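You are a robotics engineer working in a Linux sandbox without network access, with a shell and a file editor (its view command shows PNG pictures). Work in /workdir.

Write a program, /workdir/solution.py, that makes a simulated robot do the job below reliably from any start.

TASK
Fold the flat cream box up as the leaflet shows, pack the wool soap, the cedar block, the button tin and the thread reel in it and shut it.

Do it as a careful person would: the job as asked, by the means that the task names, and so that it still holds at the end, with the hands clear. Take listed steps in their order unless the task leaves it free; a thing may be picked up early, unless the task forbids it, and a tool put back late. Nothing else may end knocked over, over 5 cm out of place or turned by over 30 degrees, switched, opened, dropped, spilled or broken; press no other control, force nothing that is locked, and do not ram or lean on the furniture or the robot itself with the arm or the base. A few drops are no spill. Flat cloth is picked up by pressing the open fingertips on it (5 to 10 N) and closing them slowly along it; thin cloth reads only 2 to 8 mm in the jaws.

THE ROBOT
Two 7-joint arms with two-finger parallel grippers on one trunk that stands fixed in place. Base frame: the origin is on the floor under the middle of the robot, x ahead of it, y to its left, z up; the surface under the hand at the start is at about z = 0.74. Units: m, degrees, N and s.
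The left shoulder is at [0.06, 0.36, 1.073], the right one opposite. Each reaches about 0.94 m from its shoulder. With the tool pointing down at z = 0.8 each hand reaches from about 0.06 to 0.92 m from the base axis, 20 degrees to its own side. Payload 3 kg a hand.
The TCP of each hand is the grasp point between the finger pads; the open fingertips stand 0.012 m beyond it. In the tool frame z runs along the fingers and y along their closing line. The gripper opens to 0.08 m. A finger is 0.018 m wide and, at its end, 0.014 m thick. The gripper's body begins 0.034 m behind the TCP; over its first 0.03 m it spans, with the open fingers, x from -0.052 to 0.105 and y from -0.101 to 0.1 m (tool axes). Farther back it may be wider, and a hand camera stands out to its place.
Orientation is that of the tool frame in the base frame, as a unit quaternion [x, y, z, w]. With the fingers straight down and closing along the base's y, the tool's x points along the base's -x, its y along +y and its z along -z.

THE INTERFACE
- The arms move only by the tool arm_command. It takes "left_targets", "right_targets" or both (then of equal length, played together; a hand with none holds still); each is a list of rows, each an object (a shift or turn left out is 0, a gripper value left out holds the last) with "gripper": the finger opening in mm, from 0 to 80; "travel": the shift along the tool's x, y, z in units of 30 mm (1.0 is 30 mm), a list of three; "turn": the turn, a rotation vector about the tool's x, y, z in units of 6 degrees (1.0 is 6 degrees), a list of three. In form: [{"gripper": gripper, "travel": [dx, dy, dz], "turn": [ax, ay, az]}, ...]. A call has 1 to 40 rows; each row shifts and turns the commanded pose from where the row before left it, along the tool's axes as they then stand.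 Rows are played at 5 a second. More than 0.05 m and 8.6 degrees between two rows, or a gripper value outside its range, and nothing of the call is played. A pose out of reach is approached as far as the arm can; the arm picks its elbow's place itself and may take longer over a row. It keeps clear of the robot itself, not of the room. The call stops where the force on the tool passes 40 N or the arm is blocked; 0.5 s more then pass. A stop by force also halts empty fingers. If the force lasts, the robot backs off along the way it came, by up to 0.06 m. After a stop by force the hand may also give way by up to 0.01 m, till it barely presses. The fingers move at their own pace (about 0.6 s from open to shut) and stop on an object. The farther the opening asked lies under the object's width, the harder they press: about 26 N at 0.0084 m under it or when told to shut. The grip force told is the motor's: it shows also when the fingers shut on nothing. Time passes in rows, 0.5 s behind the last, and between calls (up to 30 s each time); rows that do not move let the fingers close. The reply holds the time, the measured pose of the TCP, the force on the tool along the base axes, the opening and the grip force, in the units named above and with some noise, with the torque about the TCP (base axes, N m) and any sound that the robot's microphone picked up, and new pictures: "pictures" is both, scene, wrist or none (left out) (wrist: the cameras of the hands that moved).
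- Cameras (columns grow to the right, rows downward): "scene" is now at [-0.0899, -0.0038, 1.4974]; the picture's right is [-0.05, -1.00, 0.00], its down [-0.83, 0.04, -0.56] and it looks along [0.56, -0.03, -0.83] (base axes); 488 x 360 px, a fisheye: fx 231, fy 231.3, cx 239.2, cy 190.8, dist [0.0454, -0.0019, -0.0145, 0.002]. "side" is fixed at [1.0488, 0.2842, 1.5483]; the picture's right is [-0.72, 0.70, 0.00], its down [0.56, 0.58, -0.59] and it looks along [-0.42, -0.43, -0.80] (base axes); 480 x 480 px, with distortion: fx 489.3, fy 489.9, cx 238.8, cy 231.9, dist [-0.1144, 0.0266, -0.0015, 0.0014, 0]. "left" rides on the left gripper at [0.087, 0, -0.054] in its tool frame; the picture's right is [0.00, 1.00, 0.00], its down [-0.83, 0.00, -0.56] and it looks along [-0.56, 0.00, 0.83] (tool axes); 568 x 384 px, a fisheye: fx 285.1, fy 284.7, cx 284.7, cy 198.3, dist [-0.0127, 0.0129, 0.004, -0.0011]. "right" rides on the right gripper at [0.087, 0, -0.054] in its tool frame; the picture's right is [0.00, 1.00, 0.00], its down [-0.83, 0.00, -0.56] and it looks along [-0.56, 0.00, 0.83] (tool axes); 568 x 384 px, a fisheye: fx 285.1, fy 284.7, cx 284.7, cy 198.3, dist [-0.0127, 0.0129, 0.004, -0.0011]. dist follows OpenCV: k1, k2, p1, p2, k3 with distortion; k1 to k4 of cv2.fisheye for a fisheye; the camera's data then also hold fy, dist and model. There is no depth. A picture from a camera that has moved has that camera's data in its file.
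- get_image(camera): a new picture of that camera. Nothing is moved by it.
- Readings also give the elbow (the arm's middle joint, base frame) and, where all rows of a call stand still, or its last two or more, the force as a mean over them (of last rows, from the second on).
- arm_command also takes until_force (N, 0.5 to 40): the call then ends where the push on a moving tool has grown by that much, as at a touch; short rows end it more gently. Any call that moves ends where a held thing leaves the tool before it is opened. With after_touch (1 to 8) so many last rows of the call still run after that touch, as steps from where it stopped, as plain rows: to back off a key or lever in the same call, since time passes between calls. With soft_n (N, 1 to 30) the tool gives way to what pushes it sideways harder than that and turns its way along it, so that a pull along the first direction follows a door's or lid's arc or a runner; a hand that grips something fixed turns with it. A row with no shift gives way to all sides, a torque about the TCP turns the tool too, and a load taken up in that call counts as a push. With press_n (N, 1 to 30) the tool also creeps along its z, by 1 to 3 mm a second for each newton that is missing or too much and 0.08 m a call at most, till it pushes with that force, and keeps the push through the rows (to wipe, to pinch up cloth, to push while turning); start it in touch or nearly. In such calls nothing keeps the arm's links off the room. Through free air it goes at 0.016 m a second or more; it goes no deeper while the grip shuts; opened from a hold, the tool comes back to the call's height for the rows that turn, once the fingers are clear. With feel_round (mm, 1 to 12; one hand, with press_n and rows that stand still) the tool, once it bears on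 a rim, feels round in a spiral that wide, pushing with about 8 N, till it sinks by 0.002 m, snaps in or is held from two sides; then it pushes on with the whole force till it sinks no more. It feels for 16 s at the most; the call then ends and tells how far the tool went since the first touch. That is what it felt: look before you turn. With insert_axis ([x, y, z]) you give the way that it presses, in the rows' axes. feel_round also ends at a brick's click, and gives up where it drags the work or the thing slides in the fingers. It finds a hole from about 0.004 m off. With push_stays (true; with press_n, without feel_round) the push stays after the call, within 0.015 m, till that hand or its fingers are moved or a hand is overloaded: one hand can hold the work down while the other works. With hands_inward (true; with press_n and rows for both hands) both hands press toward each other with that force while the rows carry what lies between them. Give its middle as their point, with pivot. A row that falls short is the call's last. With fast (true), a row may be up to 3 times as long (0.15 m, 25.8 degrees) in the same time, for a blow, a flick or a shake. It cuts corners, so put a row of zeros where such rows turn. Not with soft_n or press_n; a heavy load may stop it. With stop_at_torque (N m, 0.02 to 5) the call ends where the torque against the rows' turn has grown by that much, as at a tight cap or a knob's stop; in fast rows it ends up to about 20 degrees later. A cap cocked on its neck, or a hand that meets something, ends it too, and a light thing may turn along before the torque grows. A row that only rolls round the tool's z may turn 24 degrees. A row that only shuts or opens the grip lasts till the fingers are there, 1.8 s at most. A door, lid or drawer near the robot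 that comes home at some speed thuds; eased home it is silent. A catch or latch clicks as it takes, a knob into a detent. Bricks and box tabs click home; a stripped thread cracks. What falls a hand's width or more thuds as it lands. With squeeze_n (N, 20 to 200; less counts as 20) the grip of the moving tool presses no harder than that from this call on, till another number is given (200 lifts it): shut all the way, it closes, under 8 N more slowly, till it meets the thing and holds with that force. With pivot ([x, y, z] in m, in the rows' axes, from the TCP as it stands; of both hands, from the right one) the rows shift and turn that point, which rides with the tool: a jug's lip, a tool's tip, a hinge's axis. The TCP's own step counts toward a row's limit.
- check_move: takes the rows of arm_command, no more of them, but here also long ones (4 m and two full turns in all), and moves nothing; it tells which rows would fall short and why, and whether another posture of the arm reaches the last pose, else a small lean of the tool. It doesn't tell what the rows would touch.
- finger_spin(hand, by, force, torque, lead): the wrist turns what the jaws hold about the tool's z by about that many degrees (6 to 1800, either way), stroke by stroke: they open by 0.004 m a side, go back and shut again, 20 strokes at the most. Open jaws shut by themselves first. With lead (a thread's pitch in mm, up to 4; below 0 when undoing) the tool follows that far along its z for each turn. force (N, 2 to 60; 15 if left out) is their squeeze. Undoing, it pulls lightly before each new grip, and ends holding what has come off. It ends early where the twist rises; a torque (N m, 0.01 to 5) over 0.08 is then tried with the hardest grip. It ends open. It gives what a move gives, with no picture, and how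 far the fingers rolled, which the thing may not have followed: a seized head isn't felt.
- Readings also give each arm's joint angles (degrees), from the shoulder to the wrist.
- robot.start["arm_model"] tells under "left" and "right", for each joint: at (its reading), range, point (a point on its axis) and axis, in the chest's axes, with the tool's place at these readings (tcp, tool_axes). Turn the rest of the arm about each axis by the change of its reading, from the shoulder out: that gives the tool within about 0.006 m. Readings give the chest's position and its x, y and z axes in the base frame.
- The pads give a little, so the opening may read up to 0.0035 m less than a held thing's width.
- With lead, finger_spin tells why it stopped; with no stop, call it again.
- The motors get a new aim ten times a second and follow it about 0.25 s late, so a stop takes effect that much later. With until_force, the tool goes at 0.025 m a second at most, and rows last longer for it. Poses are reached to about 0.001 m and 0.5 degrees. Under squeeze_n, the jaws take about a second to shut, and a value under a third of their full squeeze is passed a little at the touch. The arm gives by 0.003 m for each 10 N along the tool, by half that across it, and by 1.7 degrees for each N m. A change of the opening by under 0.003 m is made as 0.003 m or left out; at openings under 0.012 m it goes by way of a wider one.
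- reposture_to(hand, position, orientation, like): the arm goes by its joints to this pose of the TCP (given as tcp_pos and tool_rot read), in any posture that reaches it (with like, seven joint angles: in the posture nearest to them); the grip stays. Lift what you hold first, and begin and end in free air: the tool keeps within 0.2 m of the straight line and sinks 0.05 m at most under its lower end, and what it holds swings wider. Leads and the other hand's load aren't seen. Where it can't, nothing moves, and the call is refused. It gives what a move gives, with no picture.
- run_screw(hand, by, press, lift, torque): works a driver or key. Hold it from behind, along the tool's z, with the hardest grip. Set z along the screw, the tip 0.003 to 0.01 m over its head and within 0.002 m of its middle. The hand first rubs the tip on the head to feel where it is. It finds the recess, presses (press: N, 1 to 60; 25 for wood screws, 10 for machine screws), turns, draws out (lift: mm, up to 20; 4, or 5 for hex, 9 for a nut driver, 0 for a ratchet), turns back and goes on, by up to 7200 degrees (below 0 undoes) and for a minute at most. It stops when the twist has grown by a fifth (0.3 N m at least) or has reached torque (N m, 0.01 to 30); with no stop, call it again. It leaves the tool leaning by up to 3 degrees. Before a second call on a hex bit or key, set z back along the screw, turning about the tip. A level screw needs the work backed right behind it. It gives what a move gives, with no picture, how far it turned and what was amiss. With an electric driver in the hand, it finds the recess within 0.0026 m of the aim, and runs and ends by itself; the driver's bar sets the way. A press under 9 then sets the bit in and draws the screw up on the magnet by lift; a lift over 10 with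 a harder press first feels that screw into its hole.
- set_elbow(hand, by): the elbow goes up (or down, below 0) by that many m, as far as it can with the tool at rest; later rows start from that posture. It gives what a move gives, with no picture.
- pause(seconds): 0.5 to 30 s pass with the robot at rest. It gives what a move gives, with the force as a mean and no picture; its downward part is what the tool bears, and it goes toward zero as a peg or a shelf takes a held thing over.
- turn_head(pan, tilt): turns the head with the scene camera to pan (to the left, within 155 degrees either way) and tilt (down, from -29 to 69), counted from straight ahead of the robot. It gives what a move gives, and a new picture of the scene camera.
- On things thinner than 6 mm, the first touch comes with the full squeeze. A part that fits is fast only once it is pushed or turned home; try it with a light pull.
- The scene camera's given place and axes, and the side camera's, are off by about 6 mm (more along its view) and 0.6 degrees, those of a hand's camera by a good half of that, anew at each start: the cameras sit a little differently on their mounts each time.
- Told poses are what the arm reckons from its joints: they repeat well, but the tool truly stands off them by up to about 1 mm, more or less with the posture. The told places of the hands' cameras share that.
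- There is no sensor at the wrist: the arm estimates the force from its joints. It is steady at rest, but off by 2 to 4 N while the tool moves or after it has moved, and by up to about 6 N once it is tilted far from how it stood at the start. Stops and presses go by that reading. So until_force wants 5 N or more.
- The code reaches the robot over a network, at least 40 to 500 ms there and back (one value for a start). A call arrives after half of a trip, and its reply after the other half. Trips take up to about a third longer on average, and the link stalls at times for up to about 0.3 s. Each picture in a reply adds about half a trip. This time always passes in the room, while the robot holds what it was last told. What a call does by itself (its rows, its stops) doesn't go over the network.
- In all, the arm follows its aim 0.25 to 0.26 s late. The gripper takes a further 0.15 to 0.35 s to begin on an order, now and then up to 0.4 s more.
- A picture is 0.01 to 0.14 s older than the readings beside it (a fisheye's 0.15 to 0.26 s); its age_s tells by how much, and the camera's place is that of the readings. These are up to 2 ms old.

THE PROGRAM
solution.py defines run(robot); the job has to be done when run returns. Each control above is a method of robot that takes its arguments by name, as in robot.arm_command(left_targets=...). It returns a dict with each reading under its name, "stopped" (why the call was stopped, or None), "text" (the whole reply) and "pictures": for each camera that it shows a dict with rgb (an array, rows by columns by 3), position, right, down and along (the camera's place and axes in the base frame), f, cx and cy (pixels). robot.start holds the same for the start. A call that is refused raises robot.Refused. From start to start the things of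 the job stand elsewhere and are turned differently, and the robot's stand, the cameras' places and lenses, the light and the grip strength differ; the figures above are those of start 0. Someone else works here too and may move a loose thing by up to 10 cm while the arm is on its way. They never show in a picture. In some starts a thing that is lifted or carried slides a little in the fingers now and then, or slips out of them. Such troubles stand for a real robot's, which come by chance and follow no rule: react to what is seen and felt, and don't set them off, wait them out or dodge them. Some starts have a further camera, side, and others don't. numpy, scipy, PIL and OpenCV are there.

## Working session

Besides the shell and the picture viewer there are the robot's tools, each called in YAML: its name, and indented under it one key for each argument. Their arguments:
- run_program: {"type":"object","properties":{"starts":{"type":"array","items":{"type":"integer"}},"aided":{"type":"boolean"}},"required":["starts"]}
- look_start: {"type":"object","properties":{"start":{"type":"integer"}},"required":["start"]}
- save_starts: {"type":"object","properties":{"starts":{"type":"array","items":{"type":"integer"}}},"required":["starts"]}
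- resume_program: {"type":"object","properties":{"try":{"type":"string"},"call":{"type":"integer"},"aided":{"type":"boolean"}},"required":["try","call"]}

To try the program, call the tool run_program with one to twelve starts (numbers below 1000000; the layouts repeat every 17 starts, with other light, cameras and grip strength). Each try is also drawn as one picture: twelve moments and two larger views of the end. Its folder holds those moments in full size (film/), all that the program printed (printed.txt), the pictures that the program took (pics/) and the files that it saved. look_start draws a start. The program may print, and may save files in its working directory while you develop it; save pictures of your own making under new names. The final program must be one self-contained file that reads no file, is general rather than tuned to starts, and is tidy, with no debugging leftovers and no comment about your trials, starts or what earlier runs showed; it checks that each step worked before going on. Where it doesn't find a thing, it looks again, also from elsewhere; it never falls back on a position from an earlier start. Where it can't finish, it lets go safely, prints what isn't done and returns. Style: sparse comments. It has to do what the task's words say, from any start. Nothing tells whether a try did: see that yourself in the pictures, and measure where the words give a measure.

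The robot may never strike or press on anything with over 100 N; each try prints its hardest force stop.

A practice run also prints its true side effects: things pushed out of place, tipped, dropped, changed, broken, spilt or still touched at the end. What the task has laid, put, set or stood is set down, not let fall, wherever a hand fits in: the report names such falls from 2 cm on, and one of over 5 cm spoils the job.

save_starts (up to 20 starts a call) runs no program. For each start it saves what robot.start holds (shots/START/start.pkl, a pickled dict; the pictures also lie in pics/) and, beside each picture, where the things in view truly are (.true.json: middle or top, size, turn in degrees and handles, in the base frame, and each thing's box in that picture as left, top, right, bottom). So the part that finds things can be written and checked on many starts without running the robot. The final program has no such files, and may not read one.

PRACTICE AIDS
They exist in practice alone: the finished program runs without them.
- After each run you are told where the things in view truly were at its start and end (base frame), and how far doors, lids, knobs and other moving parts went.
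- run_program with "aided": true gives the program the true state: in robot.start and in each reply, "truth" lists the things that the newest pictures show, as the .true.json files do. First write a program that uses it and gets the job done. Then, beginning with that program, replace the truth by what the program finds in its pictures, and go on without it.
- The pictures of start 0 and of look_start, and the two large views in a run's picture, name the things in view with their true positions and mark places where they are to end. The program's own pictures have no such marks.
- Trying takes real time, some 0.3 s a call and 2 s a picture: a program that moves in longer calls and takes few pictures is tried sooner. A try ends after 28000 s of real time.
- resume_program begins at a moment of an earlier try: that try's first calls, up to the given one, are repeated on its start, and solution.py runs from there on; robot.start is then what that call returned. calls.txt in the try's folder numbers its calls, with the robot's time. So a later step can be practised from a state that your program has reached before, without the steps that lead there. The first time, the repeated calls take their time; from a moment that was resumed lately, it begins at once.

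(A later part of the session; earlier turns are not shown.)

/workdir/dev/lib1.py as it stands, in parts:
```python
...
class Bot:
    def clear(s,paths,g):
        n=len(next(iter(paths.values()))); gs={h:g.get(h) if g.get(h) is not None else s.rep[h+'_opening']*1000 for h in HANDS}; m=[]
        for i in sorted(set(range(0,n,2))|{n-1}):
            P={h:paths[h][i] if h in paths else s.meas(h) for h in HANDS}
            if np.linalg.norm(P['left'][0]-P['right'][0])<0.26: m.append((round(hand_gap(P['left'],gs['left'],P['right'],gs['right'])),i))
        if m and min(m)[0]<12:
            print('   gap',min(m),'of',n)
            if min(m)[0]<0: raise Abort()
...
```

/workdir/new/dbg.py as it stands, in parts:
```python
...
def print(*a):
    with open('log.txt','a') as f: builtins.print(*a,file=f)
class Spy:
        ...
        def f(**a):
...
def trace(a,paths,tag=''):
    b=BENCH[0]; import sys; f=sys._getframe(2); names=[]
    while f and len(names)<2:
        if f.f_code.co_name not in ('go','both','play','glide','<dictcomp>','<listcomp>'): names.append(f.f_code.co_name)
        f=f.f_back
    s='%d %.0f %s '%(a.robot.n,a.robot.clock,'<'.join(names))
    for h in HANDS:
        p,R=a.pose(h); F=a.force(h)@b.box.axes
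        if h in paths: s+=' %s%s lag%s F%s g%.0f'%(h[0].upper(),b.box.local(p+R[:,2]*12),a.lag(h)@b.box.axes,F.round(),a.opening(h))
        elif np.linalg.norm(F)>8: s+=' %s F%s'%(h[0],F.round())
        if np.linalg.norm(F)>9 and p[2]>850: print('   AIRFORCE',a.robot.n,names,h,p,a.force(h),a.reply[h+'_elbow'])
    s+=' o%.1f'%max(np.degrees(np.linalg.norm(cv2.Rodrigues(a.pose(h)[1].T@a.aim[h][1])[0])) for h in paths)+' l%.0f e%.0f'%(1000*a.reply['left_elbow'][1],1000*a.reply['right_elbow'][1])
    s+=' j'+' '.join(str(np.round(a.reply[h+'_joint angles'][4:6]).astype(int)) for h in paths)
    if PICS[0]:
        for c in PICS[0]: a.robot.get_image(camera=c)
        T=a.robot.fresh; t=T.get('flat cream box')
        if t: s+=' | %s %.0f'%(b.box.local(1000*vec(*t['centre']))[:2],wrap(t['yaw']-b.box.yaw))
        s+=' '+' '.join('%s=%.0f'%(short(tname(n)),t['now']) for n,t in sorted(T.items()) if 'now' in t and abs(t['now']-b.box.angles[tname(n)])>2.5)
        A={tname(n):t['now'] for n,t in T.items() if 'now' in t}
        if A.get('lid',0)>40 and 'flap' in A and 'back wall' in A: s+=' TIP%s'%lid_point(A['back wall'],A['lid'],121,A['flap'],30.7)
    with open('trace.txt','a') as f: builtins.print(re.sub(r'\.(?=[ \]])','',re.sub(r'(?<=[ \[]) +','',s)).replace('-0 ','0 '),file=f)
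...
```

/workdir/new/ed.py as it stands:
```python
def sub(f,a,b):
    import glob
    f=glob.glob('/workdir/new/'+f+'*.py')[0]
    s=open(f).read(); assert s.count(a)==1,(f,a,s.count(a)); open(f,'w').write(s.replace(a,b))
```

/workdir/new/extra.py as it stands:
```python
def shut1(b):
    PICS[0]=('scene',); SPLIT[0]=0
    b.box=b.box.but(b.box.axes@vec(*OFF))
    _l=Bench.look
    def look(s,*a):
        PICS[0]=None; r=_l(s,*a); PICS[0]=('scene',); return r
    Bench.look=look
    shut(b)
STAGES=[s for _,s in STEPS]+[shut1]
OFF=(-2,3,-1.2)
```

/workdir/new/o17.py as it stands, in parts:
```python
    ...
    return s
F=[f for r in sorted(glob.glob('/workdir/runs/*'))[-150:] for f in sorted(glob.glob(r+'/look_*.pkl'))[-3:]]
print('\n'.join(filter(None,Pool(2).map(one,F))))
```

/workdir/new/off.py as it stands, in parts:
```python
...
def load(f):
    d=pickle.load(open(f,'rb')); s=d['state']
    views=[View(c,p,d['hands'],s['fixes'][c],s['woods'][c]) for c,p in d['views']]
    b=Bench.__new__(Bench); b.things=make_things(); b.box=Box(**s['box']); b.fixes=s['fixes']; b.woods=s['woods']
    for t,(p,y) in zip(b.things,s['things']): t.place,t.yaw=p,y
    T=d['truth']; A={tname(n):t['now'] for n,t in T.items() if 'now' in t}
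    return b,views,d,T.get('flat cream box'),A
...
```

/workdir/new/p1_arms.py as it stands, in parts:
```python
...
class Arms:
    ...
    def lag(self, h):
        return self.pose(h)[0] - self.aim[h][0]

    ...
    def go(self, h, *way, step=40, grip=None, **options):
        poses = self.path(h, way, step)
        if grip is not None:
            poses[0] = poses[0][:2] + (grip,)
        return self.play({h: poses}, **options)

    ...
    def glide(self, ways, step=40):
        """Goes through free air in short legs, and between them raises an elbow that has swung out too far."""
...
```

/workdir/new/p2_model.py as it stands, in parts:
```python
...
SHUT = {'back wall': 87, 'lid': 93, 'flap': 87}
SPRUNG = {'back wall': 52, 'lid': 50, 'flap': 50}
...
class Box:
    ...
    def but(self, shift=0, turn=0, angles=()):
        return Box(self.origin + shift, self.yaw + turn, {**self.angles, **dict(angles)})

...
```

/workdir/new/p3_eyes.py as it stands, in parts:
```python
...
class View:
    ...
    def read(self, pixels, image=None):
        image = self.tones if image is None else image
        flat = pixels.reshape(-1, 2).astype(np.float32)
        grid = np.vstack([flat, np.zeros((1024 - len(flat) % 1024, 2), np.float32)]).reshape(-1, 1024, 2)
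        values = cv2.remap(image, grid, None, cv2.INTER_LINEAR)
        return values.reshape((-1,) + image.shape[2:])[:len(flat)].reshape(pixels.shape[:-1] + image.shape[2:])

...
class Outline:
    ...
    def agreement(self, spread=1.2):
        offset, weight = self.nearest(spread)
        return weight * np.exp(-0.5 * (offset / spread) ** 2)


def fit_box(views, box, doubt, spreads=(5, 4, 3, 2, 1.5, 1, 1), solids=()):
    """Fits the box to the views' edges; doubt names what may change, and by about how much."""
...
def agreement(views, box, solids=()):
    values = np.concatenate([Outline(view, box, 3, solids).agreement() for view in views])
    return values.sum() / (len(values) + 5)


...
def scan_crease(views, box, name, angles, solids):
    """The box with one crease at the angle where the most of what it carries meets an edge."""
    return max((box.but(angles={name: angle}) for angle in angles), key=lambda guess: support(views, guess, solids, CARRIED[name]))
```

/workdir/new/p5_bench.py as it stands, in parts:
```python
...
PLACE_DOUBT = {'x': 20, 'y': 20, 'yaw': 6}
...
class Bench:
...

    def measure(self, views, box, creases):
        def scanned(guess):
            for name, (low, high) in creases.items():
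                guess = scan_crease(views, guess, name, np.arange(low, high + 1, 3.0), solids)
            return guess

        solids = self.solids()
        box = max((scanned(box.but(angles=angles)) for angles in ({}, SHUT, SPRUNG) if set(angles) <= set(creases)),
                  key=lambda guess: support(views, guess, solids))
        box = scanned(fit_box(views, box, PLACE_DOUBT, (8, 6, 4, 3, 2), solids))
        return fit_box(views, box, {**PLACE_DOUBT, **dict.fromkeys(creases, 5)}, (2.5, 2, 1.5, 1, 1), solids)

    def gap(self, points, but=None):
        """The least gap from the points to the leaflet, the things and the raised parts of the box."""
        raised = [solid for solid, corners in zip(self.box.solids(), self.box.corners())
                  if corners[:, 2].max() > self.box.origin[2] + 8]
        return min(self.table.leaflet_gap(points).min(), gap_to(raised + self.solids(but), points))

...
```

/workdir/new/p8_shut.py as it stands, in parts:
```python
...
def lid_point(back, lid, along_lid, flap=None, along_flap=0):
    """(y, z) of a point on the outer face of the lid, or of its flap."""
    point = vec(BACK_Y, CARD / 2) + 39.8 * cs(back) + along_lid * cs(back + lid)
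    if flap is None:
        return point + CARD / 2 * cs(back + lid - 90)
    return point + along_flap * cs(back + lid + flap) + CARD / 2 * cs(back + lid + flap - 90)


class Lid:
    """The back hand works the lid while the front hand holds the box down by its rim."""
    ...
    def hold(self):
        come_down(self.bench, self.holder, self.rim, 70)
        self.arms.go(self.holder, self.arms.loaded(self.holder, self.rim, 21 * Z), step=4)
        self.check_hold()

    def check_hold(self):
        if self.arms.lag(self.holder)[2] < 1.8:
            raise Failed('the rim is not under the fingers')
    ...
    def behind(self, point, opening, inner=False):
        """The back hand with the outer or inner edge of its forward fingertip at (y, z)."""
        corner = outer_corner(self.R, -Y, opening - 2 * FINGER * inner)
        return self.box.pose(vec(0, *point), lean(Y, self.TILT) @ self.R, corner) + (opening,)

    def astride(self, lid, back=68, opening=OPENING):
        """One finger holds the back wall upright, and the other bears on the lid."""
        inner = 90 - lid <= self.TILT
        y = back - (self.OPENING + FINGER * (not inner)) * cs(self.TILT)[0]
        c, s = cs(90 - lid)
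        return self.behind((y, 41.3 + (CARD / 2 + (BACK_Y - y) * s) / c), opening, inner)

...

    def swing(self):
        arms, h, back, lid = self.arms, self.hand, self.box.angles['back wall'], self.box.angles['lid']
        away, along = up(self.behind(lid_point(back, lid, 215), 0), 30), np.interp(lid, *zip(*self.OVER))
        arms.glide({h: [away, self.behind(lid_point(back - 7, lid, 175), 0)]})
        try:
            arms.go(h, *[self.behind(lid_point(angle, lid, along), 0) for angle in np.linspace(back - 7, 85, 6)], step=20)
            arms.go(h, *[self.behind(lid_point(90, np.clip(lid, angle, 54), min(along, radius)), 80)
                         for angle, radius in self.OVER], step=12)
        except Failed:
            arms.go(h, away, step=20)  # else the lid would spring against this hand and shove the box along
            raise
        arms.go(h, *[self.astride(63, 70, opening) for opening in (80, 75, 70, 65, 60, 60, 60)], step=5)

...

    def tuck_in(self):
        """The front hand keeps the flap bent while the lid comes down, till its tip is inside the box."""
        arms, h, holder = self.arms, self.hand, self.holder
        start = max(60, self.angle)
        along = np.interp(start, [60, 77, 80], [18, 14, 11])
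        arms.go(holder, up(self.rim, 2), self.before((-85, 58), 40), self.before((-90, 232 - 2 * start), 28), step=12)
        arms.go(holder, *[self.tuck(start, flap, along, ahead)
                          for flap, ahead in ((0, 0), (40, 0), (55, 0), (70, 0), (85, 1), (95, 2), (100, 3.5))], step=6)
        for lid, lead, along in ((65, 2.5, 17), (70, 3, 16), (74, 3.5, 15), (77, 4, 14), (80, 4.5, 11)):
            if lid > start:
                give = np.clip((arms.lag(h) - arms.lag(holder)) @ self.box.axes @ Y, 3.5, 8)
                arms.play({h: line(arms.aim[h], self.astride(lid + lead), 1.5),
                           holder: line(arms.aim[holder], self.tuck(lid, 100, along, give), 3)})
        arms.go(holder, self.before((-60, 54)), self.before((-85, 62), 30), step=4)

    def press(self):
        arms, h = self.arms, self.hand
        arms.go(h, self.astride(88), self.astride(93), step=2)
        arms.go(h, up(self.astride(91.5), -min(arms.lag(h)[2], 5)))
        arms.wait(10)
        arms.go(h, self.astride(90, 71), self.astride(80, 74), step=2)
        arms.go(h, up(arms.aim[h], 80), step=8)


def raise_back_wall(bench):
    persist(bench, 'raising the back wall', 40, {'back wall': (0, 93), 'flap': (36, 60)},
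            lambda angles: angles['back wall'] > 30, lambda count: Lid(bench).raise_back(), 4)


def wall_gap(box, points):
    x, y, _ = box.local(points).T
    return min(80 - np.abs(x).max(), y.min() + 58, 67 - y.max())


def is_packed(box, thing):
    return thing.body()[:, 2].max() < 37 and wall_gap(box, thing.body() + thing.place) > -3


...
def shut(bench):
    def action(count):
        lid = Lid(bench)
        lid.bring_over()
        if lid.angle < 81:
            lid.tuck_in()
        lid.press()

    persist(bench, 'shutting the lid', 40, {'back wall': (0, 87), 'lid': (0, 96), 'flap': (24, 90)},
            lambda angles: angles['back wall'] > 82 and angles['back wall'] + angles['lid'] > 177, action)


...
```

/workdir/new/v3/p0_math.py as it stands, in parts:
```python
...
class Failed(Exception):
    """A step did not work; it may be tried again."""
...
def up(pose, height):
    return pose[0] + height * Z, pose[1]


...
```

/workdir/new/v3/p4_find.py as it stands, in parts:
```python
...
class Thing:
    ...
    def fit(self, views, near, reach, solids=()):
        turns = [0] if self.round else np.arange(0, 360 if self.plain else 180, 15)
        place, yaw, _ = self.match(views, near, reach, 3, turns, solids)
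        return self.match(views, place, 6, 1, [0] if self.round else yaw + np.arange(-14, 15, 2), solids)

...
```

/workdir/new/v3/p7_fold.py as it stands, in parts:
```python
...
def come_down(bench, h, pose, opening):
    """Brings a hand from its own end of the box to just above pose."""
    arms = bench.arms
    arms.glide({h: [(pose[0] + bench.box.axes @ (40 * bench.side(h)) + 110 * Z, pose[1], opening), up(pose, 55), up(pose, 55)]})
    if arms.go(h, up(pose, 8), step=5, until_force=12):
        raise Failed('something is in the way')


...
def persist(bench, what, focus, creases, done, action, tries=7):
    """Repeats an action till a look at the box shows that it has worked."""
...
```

```bash
cd /workdir/new; sed -n '/    def fit(self/,/    def search/p' p4_find.py | head -40; python3 - <<'E'
from ed import sub
s=open('p5_bench.py').read(); a=s.index('    def measure'); b=s.index('    def gap(')
s=s[:a]+'''    def measure(self, views, box, creases):
        def scanned(guess):
            for name, (low, high) in creases.items():
                guess = scan_crease(views, guess, name, np.arange(low, high + 1, 3.0), solids)
            return guess

        def fitted(guess):
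            guess = fit_box(views, scanned(guess), PLACE_DOUBT, (8, 6, 4, 3, 2), solids)
            return fit_box(views, scanned(guess), {**PLACE_DOUBT, **dict.fromkeys(creases, 5)}, (2.5, 2, 1.5, 1, 1), solids)

        solids = self.solids()
        fits = [fitted(box.but(angles=angles)) for angles in ({}, SHUT, SPRUNG) if set(angles) <= set(creases)]
        return max(fits, key=lambda fit: support(views, fit, solids))

'''+s[b:]
open('p5_bench.py','w').write(s)
E
cat > t1.py <<'E'
from off import *
from multiprocessing import Pool
C={'back wall': (0, 87), 'lid': (0, 96), 'flap': (24, 90)}
_s=support; LOG=[]
def support(views,box,solids,only=None):
    r=_s(views,box,solids,only)
    if only is None: LOG.append((round(r),round(box.angles['back wall']),round(box.angles['lid'])))
    return r
def one(f):
    try: b,views,d,t,A=load(f)
    except Exception: return
    if 'lid' not in A or not all(is_packed(b.box,t) for t in b.things): return
    LOG.clear(); r=b.measure(views,b.box,C)
    v=[x for x in views if x.camera==b.front]
    return '%s %s ag %.2f true %s q %s'%(f.split('runs/')[1][:-4],LOG,agreement(views,r,b.solids()),[A.get(k) for k in C][:2],['%.2f'%t.fit(v,t.place,20,b.solids(t))[2] for t in b.things])
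fs=[f for d in sorted(glob.glob('/workdir/runs/12[23]_*'))[::2] for f in sorted(glob.glob(d+'/look_*.pkl'))[-2:]]+['/workdir/runs/153_start135/look_564.pkl','/workdir/runs/150_start135/look_654.pkl']
with Pool(2) as p:
    for r in p.map(one,fs):
        if r: print(r.replace(', ',',').replace("'",''))
E
OMP_NUM_THREADS=1 python3 t1.py
```

```text
    def fit(self, views, near, reach, solids=()):
        turns = [0] if self.round else np.arange(0, 360 if self.plain else 180, 15)
        place, yaw, _ = self.match(views, near, reach, 3, turns, solids)
        return self.match(views, place, 6, 1, [0] if self.round else yaw + np.arange(-14, 15, 2), solids)

    def search(self, views, height, allowed, solids=()):
122_start60/look_501 [] ag 0.69 true [36.2,0.5] q [0.81,0.79,0.84,0.47]
122_start60/look_536 [] ag 0.73 true [86.8,93.3] q [0.00,0.00,0.00,0.00]
122_start62/look_471 [] ag 0.68 true [35.8,0.5] q [0.81,0.78,0.80,0.49]
122_start62/look_508 [] ag 0.66 true [86.9,95.1] q [0.00,0.00,0.00,0.00]
122_start64/look_544 [] ag 0.68 true [34.7,2.5] q [0.81,0.79,0.83,0.47]
122_start64/look_579 [] ag 0.69 true [86.7,92.7] q [0.00,0.00,0.00,0.00]
122_start68/look_559 [] ag 0.70 true [33.4,2.0] q [0.88,0.77,0.84,0.45]
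122_start68/look_594 [] ag 0.71 true [86.7,92.7] q [0.00,0.00,0.00,0.00]
123_start61/look_490 [] ag 0.74 true [35.9,1.9] q [0.80,0.78,0.80,0.47]
123_start61/look_524 [] ag 0.68 true [86.8,93.9] q [0.00,0.00,0.00,0.00]
123_start75/look_495 [] ag 0.78 true [35.3,2.1] q [0.78,0.77,0.83,0.40]
123_start75/look_529 [] ag 0.73 true [86.7,93.0] q [0.00,0.00,0.00,0.00]
123_start77/look_511 [] ag 0.77 true [34.7,1.7] q [0.79,0.78,0.83,0.45]
123_start77/look_546 [] ag 0.74 true [86.7,92.9] q [0.00,0.00,0.00,0.00]
123_start79/look_465 [] ag 0.71 true [34.1,2.0] q [0.81,0.78,0.86,0.45]
123_start79/look_500 [] ag 0.63 true [86.7,93.6] q [0.00,0.00,0.00,0.00]
153_start135/look_564 [] ag 0.70 true [34.9,2.3] q [0.87,0.77,0.84,0.46]
150_start135/look_654 [] ag 0.52 true [51.6,53.3] q [0.90,0.81,0.81,0.43]
```

```bash
cd /workdir/new; python3 - <<'E'
from ed import sub
sub('p5','''        solids = self.solids()
        fits = [fitted(box.but(angles=angles)) for angles in ({}, SHUT, SPRUNG) if set(angles) <= set(creases)]
        return max(fits, key=lambda fit: support(views, fit, solids))
''','''        solids = self.solids()
        if 'lid' not in creases:
            return fitted(box)
        contents_show = any(thing.fit(views, thing.place, 20, self.solids(thing))[2] > thing.sure / 2 for thing in self.things)
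        fits = [fitted(box.but(angles=angles)) for angles in ({}, SHUT, SPRUNG)]
        return max((fit for fit in fits if not (contents_show and is_shut(fit.angles))),
                   key=lambda fit: support(views, fit, solids), default=box)
''')
sub('p2','''class Box:''','''def is_shut(angles):
    return angles['back wall'] > 82 and angles['back wall'] + angles['lid'] > 177


class Box:''')
sub('p8','''{'back wall': (0, 87), 'lid': (0, 96), 'flap': (24, 90)},
            lambda angles: angles['back wall'] > 82 and angles['back wall'] + angles['lid'] > 177, action)''','''{'back wall': (0, 87), 'lid': (0, 96), 'flap': (24, 90)}, is_shut, action)''')
E
sed -i 's/v=\[x for x in views if x.camera==b.front\]/v=views/; s/f.split(.runs\/.)\[1\]\[:-4\],LOG/f.split("runs\/")[1][:-4],[round(r.angles[k]) for k in C]/; s/\[::2\] for f/[1::2] for f/' t1.py; OMP_NUM_THREADS=1 python3 t1.py; sed -n '/    def match(self/,/    def fit(/p' p4_find.py
```

```text
122_start61/look_601 [37,0,47] ag 0.72 true [36.2,0.5] q [0.75,0.79,0.79,0.49]
122_start61/look_635 [88,93,60] ag 0.72 true [86.8,93.5] q [0.00,0.00,0.00,0.00]
122_start63/look_494 [36,3,43] ag 0.72 true [36.0,2.0] q [0.79,0.76,0.80,0.40]
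122_start63/look_530 [88,93,60] ag 0.69 true [86.7,93.1] q [0.00,0.00,0.00,0.00]
122_start65/look_465 [36,3,43] ag 0.77 true [35.8,1.9] q [0.88,0.77,0.81,0.49]
122_start65/look_501 [87,93,59] ag 0.72 true [86.6,92.4] q [0.00,0.00,0.00,0.00]
122_start83/look_647 [36,-1,47] ag 0.73 true [34.9,0.4] q [0.85,0.80,0.85,0.52]
122_start83/look_683 [88,92,60] ag 0.73 true [86.7,92.6] q [0.00,0.00,0.00,0.00]
123_start74/look_533 [37,-1,46] ag 0.77 true [35.2,0.4] q [0.78,0.77,0.80,0.43]
123_start74/look_568 [88,93,62] ag 0.73 true [86.8,93.5] q [0.00,0.00,0.00,0.00]
123_start76/look_468 [35,4,43] ag 0.78 true [35.5,2.5] q [0.88,0.81,0.86,0.47]
123_start76/look_504 [87,93,59] ag 0.76 true [86.7,92.6] q [0.00,0.00,0.00,0.00]
123_start78/look_532 [37,-1,47] ag 0.70 true [35.9,0.4] q [0.78,0.76,0.79,0.45]
123_start78/look_566 [88,92,61] ag 0.66 true [86.7,93.3] q [0.00,0.00,0.00,0.00]
123_start80/look_506 [36,0,45] ag 0.73 true [35.5,0.5] q [0.81,0.77,0.79,0.39]
123_start80/look_542 [88,92,60] ag 0.68 true [86.7,93.1] q [0.00,0.00,0.00,0.00]
153_start135/look_564 [35,2,47] ag 0.70 true [34.9,2.3] q [0.87,0.77,0.83,0.46]
150_start135/look_654 [62,46,51] ag 0.52 true [51.6,53.3] q [0.90,0.81,0.81,0.42]
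    def match(self, views, near, reach, cell, yaws, solids=()):
        """The best place and yaw within reach of near, and how well the best view bears them out."""
        steps = cell * np.arange(-int(reach / cell) - int(64 / cell), int(reach / cell) + int(64 / cell) + 1)
        points = near + np.stack(np.meshgrid(steps, steps, self.size[2] / 2, indexing='ij'), -1)[:, :, 0]
        scores, proofs, hints, weights = [], [], [], []
        for view in views:
            tones = view.read(view.project(points))
            glare = ramp(tones[..., 0], 5.3, 5.45)
            seen = view.sees_map(points, solids)
            colour = np.float32(self.rate(tones - view.wood) * seen)
            rating = np.float32((np.maximum(colour, glare / 2) - 0.5) * seen)
            pale = np.float32(ramp(-warmth(tones - view.wood), 0.04, 0.16) * seen * (not self.round))
            templates = [self.template(view.eye - near, yaw, cell) for yaw in yaws]
            scores.append([cv2.matchTemplate(rating, parts[0], cv2.TM_CCORR) for parts, _ in templates])
            proofs.append(np.minimum(scores[-1], [2 * cv2.matchTemplate(colour, parts[0], cv2.TM_CCORR) for parts, _ in templates]))
            hints.append([cv2.matchTemplate(pale, parts[1], cv2.TM_CCORR) for parts, _ in templates])
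            weights.append(templates[0][1] * (view.eye - near)[2] / np.linalg.norm(view.eye - near) ** 3)
        proof = np.max(proofs, 0)
        total = np.tensordot(weights, scores + 0.6 * np.array(hints) + (proof > self.sure / 2), 1)
        k, i, j = np.unravel_index(total.argmax(), total.shape)
        return near + cell * (vec(i, j, 0) - int(reach / cell) * (X + Y)), yaws[k], proof[k, i, j]

    def fit(self, views, near, reach, solids=()):
```

```bash
cd /workdir/new; python3 - <<'E'
from ed import sub
sub('p5','> thing.sure / 2 for thing in self.things)','> thing.sure for thing in self.things)')
E
sed -i 's/^OFF=.*/OFF=(2,-3,1.2)/' extra.py; ./bld 147_start135 536 shut1 shut1; sed -i 's#cat $d/log.txt | cut -c1-170#./sm 1#' tr
```

```text
(no output)
```

resume_program:
  try: "147_start135"
  call: 536
  aided: true

```text
start 135: the program ran to its end; ended at 1024 s after 105 calls; force stops 0; side effects: none; picture: runs/155_start135/film.png
truly, at the start (base frame, m): flat cream box middle [0.567, 0.008, 0.741], turned -179.0 degrees; wool soap middle [0.74, 0.134, 0.749], turned 75.0 degrees; flat cream box inside top [0.567, 0.006, 0.743], turned -179.0 degrees; cedar block middle [0.742, -0.042, 0.749], turned -28.0 degrees; button tin middle [0.409, 0.18, 0.749], turned 114.0 degrees; thread reel middle [0.373, -0.077, 0.75], turned -69.0 degrees; flat cream box left lid wing middle [0.662, -0.16, 0.741], turned to 0.0 degrees (shut 90.0, open 0.0); box leaflet middle [0.586, -0.394, 0.873], turned 169.0 degrees; flat cream box lid middle [0.571, -0.159, 0.741], turned to -0.0 degrees (shut 90.0, open 0.0); flat cream box lid flap middle [0.573, -0.236, 0.741], turned to 0.0 degrees (shut 90.0, open 0.0); flat cream box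 left back ear middle [0.67, -0.075, 0.741], turned to 0.0 degrees (shut 90.0, open 0.0); flat cream box back wall middle [0.569, -0.079, 0.741], turned to -0.0 degrees (shut 90.0, open 0.0); flat cream box right lid wing middle [0.48, -0.164, 0.741], turned to 0.0 degrees (shut 90.0, open 0.0); flat cream box left side middle [0.668, 0.01, 0.741], turned to 0.0 degrees (shut 90.0, open 0.0); flat cream box inner wall middle [0.564, 0.139, 0.741], turned to 0.0 degrees (shut 90.0, open 0.0); flat cream box wall top middle [0.565, 0.117, 0.741], turned to -0.0 degrees (shut 90.0, open 0.0)
truly, at the end (base frame, m): flat cream box middle [0.577, 0.194, 0.741], turned -176.0 degrees; wool soap middle [0.541, 0.2, 0.752], turned 5.0 degrees; flat cream box inside top [0.577, 0.192, 0.743], turned -176.0 degrees; cedar block middle [0.612, 0.207, 0.752], turned 4.0 degrees; button tin middle [0.611, 0.161, 0.752], turned 119.0 degrees; thread reel middle [0.547, 0.157, 0.753], turned -65.0 degrees; flat cream box wall top middle [0.572, 0.257, 0.781], turned to 80.6 degrees (shut 90.0, open 0.0); flat cream box lid middle [0.577, 0.186, 0.781], turned to 92.8 degrees (shut 90.0, open 0.0); flat cream box lid flap middle [0.572, 0.249, 0.766], turned to 86.4 degrees (shut 90.0, open 0.0); flat cream box inner wall middle [0.572, 0.253, 0.762], turned to 98.2 degrees (shut 90.0, open 0.0); flat cream box front wall middle [0.571, 0.26, 0.761], turned to 89.3 degrees (shut 90.0, open 0.0); flat cream box back wall middle [0.582, 0.126, 0.761], turned to 86.7 degrees (shut 90.0, open 0.0); flat cream box left lid wing middle [0.652, 0.195, 0.767], turned to 96.1 degrees (shut 90.0, open 0.0); flat cream box right lid wing middle [0.502, 0.183, 0.767], turned to 95.8 degrees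 (shut 90.0, open 0.0); flat cream box left back ear middle [0.641, 0.135, 0.761], turned to 89.2 degrees (shut 90.0, open 0.0); flat cream box right back ear middle [0.523, 0.126, 0.76], turned to 89.3 degrees (shut 90.0, open 0.0)
truly, parts that move: flat cream box left lid wing turns from 90 (shut) to 0 (open) degrees: 0 at the start, 0 to 96.7 on the way, 96.1 at the end; flat cream box lid turns from 90 (shut) to 0 (open) degrees: -0 at the start, -0 to 92.8 on the way, 92.8 at the end; flat cream box lid flap turns from 90 (shut) to 0 (open) degrees: 0 at the start, 0 to 109 on the way, 86.4 at the end; flat cream box left back ear turns from 90 (shut) to 0 (open) degrees: 0 at the start, 0 to 90.1 on the way, 89.2 at the end; flat cream box back wall turns from 90 (shut) to 0 (open) degrees: -0 at the start, -0 to 90.7 on the way, 86.7 at the end; flat cream box right lid wing turns from 90 (shut) to 0 (open) degrees: 0 at the start, 0 to 96.3 on the way, 95.8 at the end; flat cream box left side turns from 90 (shut) to 0 (open) degrees: 0 at the start, 0 to 88.4 on the way, 88.4 at the end; flat cream box inner wall turns from 90 (shut) to 0 (open) degrees: 0 at the start, 0 to 98.4 on the way, 98.2 at the end
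```

```bash
cd /workdir/new; ./tr "swing|tuck|press|hold<" 18 | sed -E 's/ lag\[[^]]*\]//g'
```

```text
10:43:13
=== 155_start135
  shut1 641  | shutting the lid: the rim is not under the fingers; 578 back=46(50) lid=39(31) flap=31(49); 641 back=88 lid=93
   
551 907 hold<bring_over L[1 -59.5 43.3] F[2 0 7] | [-2.2 3 ] 0 flap=44
553 909 swing<bring_over R[-0.7 188.6 175.8] F[1 0 1] | [-2.2 3 ] 0 flap=44
555 911 swing<bring_over l F[3 -2 8] R[0.4 235.4 176.3] F[3 0 1] | [-2.2 3 ] 0 flap=44
557 912 swing<bring_over l F[3 -2 8] R[0.9 270.3 176.7] F[1 -1 -0] | [-2.2 3 ] 0 flap=44
559 914 swing<bring_over R[0.6 264.3 100.8] F[2 0 0] | [-2.2 3 ] 0 flap=44
561 918 swing<bring_over R[0.1 92.6 139.6] F[1 1 -1] | [-2.3 2 ] -1 lid=9
563 921 swing<bring_over R[0.5 53.2 60.8] F[2 1 4] | [-2.3 2 ] -1 back=91 lid=52 TIP[-60.4 109.9]
565 924 swing<bring_over R[0.3 44.3 53.9] F[1 4 1] | [-2.3 2 ] -1 back=91 lid=60 TIP[-68.7 91.9]
591 963 hold<bring_over L[0.6 -59.3 45.3] F[6 1 12] | [0 -0.7] 0 back=49 lid=31 flap=49
593 964 swing<bring_over l F[6 1 14] R[3.2 180.5 208.3] F[0 0 -2] | [-1 -0.7] 0 back=49 lid=31 flap=49
595 966 swing<bring_over l F[5 1 12] R[1.1 152.4 237.5] F[1 0 0] | [-1 -0.7] 0 back=49 lid=31 flap=49
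597 967 swing<bring_over l F[6 1 13] R[-0.1 131.6 261.1] F[1 1 0] | [-1 -0.7] 0 back=49 lid=31 flap=49
599 969 swing<bring_over l F[5 1 12] R[0 145.6 191.5] F[1 0 2] | [-1 -0.7] 0 lid=31 flap=49
601 972 swing<bring_over l F[5 1 12] R[0 35.4 105.6] F[1 2 1] | [-1 -0.7] 0 back=82 lid=42 flap=49 TIP[-25.8 146.2]
603 975 swing<bring_over l F[5 1 13] R[0.2 53.3 59.8] F[2 1 3] | [-1 -0.7] 0 back=87 lid=56 flap=49 TIP[-58.5 108.5]
605 977 swing<bring_over l F[5 1 12] R[0.2 43.7 52.9] F[1 2 1] | [-1 -0.7] 0 back=91 lid=60 flap=49 TIP[-68.4 92.6]
607 980 tuck_in L[-0.4 -97.6 108.2] F[1 1 1] | [-1 -0.7] 0 back=91 lid=59 flap=49 TIP[-68.1 93.3]
609 984 tuck_in L[-0.8 -52.9 82.5] F[2 -7 2] | [-1.8 2.4] 0 back=87 lid=64 flap=90 TIP[-53.6 73 ]
```

```bash
cd /workdir/new; python3 - <<'E'
from ed import sub
sub('p8','''        self.check_hold()

    def check_hold(self):
        if self.arms.lag(self.holder)[2] < 1.8:''','''        self.check_hold(2.5)

    def check_hold(self, lag):
        if self.arms.lag(self.holder)[2] < lag:''')
s=open('p8_shut.py').read(); a=s.index('    def swing'); b=s.index('    def tuck_in')
s=s[:a]+'''    def away(self, back, lid):
        return up(self.behind(lid_point(back, lid, 215), 0), 30)

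    def bring_over(self):
        arms, h, back, lid = self.arms, self.hand, self.box.angles['back wall'], self.box.angles['lid']
        if self.angle < 55:
            arms.glide({h: [self.away(back, lid), self.behind(lid_point(back - 7, lid, 175), 0)]})
            along = np.interp(lid, *zip(*self.OVER))
            arms.go(h, *[self.behind(lid_point(angle, lid, along), 0) for angle in np.linspace(back - 7, 85, 6)], step=20)
            arms.go(h, *[self.behind(lid_point(90, np.clip(lid, angle, 54), min(along, radius)), 80)
                         for angle, radius in self.OVER], step=12)
            arms.go(h, *[self.astride(63, 70, opening) for opening in (80, 75, 70, 65, 60, 60, 60)], step=5)
        else:
            come_down(self.bench, h, self.astride(self.angle - 2, 77), self.OPENING)
            arms.go(h, self.astride(max(self.angle, 60), 77), self.astride(max(self.angle + 3, 63), 70), step=5)
        self.check_hold(1.2)

'''+s[b:]
open('p8_shut.py','w').write(s)
sub('p8','''        arms.go(h, up(arms.aim[h], 80), step=8)
''','''        arms.go(h, up(arms.aim[h], 80), step=8)

    def close(self):
        self.hold()
        try:
            self.bring_over()
            if self.angle < 81:
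                self.tuck_in()
            self.press()
        except Failed:
            self.arms.go(self.hand, self.away(45, 5))  # or the lid would spring against this hand and shove the box along
            raise
''')
sub('p8','''    def action(count):
        lid = Lid(bench)
        lid.bring_over()
        if lid.angle < 81:
            lid.tuck_in()
        lid.press()

    persist(bench, 'shutting the lid', 40, {'back wall': (0, 87), 'lid': (0, 96), 'flap': (24, 90)}, is_shut, action)''','''    persist(bench, 'shutting the lid', 40, {'back wall': (0, 87), 'lid': (0, 96), 'flap': (24, 90)},
            is_shut, lambda count: Lid(bench).close())''')
E
cat >> extra.py <<'E'
OFF=(0,0,0)
FAULTS=['check','tuck60','tuck74']
_ch=Lid.check_hold; _tk=Lid.tuck
def ch(s,lag):
    if lag<2 and FAULTS[:1]==['check']: FAULTS.pop(0); raise Failed('forced check')
    _ch(s,lag)
def tk(s,lid,*a):
    if FAULTS[:1]==['tuck%d'%lid]: FAULTS.pop(0); raise Failed('forced tuck')
    return _tk(s,lid,*a)
Lid.check_hold=ch; Lid.tuck=tk
E
./bld 147_start135 536 shut1 shut1
```

```text
(no output)
```

resume_program:
  try: "147_start135"
  call: 536
  aided: true

```text
start 135: the program ran to its end; ended at 1152 s after 203 calls; force stops 0; side effects: none; picture: runs/156_start135/film.png
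truly, at the start (base frame, m): flat cream box middle [0.567, 0.008, 0.741], turned -179.0 degrees; wool soap middle [0.74, 0.134, 0.749], turned 75.0 degrees; flat cream box inside top [0.567, 0.006, 0.743], turned -179.0 degrees; cedar block middle [0.742, -0.042, 0.749], turned -28.0 degrees; button tin middle [0.409, 0.18, 0.749], turned 114.0 degrees; thread reel middle [0.373, -0.077, 0.75], turned -69.0 degrees; flat cream box left lid wing middle [0.662, -0.16, 0.741], turned to 0.0 degrees (shut 90.0, open 0.0); box leaflet middle [0.586, -0.394, 0.873], turned 169.0 degrees; flat cream box lid middle [0.571, -0.159, 0.741], turned to -0.0 degrees (shut 90.0, open 0.0); flat cream box lid flap middle [0.573, -0.236, 0.741], turned to 0.0 degrees (shut 90.0, open 0.0); flat cream box left back ear middle [0.67, -0.075, 0.741], turned to 0.0 degrees (shut 90.0, open 0.0); flat cream box back wall middle [0.569, -0.079, 0.741], turned to -0.0 degrees (shut 90.0, open 0.0); flat cream box right lid wing middle [0.48, -0.164, 0.741], turned to 0.0 degrees (shut 90.0, open 0.0); flat cream box left side middle [0.668, 0.01, 0.741], turned to 0.0 degrees (shut 90.0, open 0.0); flat cream box inner wall middle [0.564, 0.139, 0.741], turned to 0.0 degrees (shut 90.0, open 0.0); flat cream box wall top middle [0.565, 0.117, 0.741], turned to -0.0 degrees (shut 90.0, open 0.0)
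truly, at the end (base frame, m): flat cream box middle [0.58, 0.129, 0.741], turned -175.0 degrees; wool soap middle [0.544, 0.134, 0.752], turned 5.0 degrees; flat cream box inside top [0.58, 0.127, 0.743], turned -175.0 degrees; cedar block middle [0.615, 0.143, 0.752], turned 5.0 degrees; button tin middle [0.614, 0.097, 0.752], turned 119.0 degrees; thread reel middle [0.55, 0.092, 0.753], turned -65.0 degrees; flat cream box wall top middle [0.575, 0.193, 0.781], turned to 80.7 degrees (shut 90.0, open 0.0); flat cream box lid middle [0.58, 0.122, 0.78], turned to 94.0 degrees (shut 90.0, open 0.0); flat cream box lid flap middle [0.575, 0.184, 0.763], turned to 85.3 degrees (shut 90.0, open 0.0); flat cream box inner wall middle [0.575, 0.189, 0.762], turned to 98.1 degrees (shut 90.0, open 0.0); flat cream box front wall middle [0.574, 0.196, 0.761], turned to 89.3 degrees (shut 90.0, open 0.0); flat cream box back wall middle [0.585, 0.062, 0.761], turned to 86.8 degrees (shut 90.0, open 0.0); flat cream box left lid wing middle [0.655, 0.13, 0.765], turned to 95.6 degrees (shut 90.0, open 0.0); flat cream box right lid wing middle [0.505, 0.118, 0.765], turned to 95.4 degrees (shut 90.0, open 0.0); flat cream box left back ear middle [0.644, 0.071, 0.761], turned to 89.3 degrees (shut 90.0, open 0.0); flat cream box left side middle [0.661, 0.136, 0.761], turned to 89.1 degrees (shut 90.0, open 0.0)
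truly, parts that move: flat cream box left lid wing turns from 90 (shut) to 0 (open) degrees: 0 at the start, 0 to 96.7 on the way, 95.6 at the end; flat cream box lid turns from 90 (shut) to 0 (open) degrees: -0 at the start, -0 to 94 on the way, 94 at the end; flat cream box lid flap turns from 90 (shut) to 0 (open) degrees: 0 at the start, 0 to 111.2 on the way, 85.3 at the end; flat cream box left back ear turns from 90 (shut) to 0 (open) degrees: 0 at the start, 0 to 90.1 on the way, 89.3 at the end; flat cream box back wall turns from 90 (shut) to 0 (open) degrees: -0 at the start, -0 to 90.7 on the way, 86.8 at the end; flat cream box right lid wing turns from 90 (shut) to 0 (open) degrees: 0 at the start, 0 to 96.3 on the way, 95.4 at the end; flat cream box left side turns from 90 (shut) to 0 (open) degrees: 0 at the start, 0 to 89.1 on the way, 89.1 at the end; flat cream box inner wall turns from 90 (shut) to 0 (open) degrees: 0 at the start, 0 to 98.4 on the way, 98.1 at the end
```

```bash
cd /workdir/new; ./tr "close<|check" 18 | sed -E 's/ lag\[[^]]*\]//g'; grep -h look ../runs/156*/log.txt | cut -c1-130; grep -h ease_off ../runs/156*/trace.txt | sed 's/.*|//'
```

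```text
10:51:21
=== 156_start135
  shut1 739  | shutting the lid: forced check; 580 back=35(48) lid=48(29) flap=39(49); shutting the lid: forced tuck; 624 back=42(50) lid=46(32) flap=34(49); shutting the lid: forced tuck; 675 back=46(50) lid=44(36) flap=51(60); 739 back=89 lid=92
   
567 928 close<<lambda> l F[1 0 16] R[-0.7 245.9 216.5] F[2 -1 0] | [-0.2 0 ] 0 back=48
611 976 close<<lambda> R[0.1 245.7 216.2] F[1 0 -1] | [-0.3 -14.2] 0 lid=32 flap=49
662 1044 close<<lambda> R[0.5 244.9 216.4] F[0 -2 -1] | [1.1 5 ] 0 back=50 lid=36
  look 580 ag=0.69 at [581.7 120.8 741.3] 183.9 err [-0.3 -0.2] -0.1 back=35(48) lid=48(29) flap=39(49)
  look 624 ag=0.52 at [581.5 124.3 741.3] 183.9 err [  0.5 -10.7] -0.1 back=75(50) lid=5(32) flap=65(49)
  look 624 ag=0.52 at [581.5 124.4 741.3] 184.0 err [  0.5 -10.6] -0.0 back=75(50) lid=4(32) flap=66(49)
  look 624 ag=0.48 at [582.  115.9 741.3] 184.0 err [  1.  -19.1] 0.0 back=81(50) lid=1(32) flap=84(49)
  look 624 ag=0.72 at [580.8 134.  741.3] 184.0 err [-0.2 -1. ] -0.0 back=42(50) lid=46(32) flap=34(49)
  look 675 ag=0.59 at [579.8 130.6 741.3] 184.6 err [-0.2  1.6] 0.6 back=48(50) lid=40(36) flap=55(60)
  look 675 ag=0.57 at [579.4 138.6 741.3] 184.5 err [-0.6  9.6] 0.5 back=39(50) lid=48(36) flap=50(60)
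  look 675 ag=0.66 at [580.1 128.6 741.3] 184.5 err [ 0.1 -0.4] 0.5 back=44(50) lid=46(36) flap=48(60)
  look 675 ag=0.59 at [579.8 130.6 741.3] 184.6 err [-0.2  1.6] 0.6 back=48(50) lid=40(36) flap=55(60)
  look 675 ag=0.66 at [580.1 128.6 741.3] 184.5 err [ 0.1 -0.4] 0.5 back=46(50) lid=44(36) flap=51(60)
  look 739 ag=0.75 at [579.8 128.1 741.3] 184.8 err [-0.2 -0.9] -0.2 back=89(87) lid=92(94) flap=63(85)
 [-0.2 0 ] 0 back=48
 [-0.2 0 ] 0 back=48
 [-0.3 -14.2] 0 lid=32 flap=49
 [-0.3 -14.2] 0 lid=32 flap=49
 [1.1 5 ] 0 back=50 lid=36
 [1.1 5 ] 0 back=50 lid=36
 [0.1 -0.4] 0 back=87 lid=94 flap=85 TIP[-55.8 9 ]
```

```bash
cd /workdir/new; python3 - <<'E'
from ed import sub
sub('p2',"""SHUT = {'back wall': 87, 'lid': 93, 'flap': 87}
SPRUNG = {'back wall': 52, 'lid': 50, 'flap': 50}
""","""SHUT = {'back wall': 87, 'lid': 93, 'flap': 87}
SPRUNG_OPEN = [{'back wall': 50, 'lid': lid, 'flap': 50} for lid in (30, 52)]
""")
sub('p5','for angles in ({}, SHUT, SPRUNG)]','for angles in ({}, SHUT, *SPRUNG_OPEN)]')
E
echo 'STAGES=[s for _,s in STEPS]' > extra.py
cat > t1.py <<'E'
from off import *
for n in (580,739):
    b,views,d,t,A=load('/workdir/runs/156_start135/look_%d.pkl'%n); r=b.measure(views,b.box,d['creases']); print(agreement(views,r,b.solids()),[(round(r.angles[k]),A.get(k)) for k in d['creases']])
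E
python3 t1.py; ./fin; cp ../solution.py final_v4.py
```

```text
0.7507234559105115 [(49, 47.9), (28, 29.1), (63, 48.8)]
0.74653796544578 [(89, 86.8), (92, 94.0), (63, 85.3)]
unused: ['__init__', '_']
fit_box {'fix'}
1997 lines; longest 134 ; triple blanks 0
[]
```

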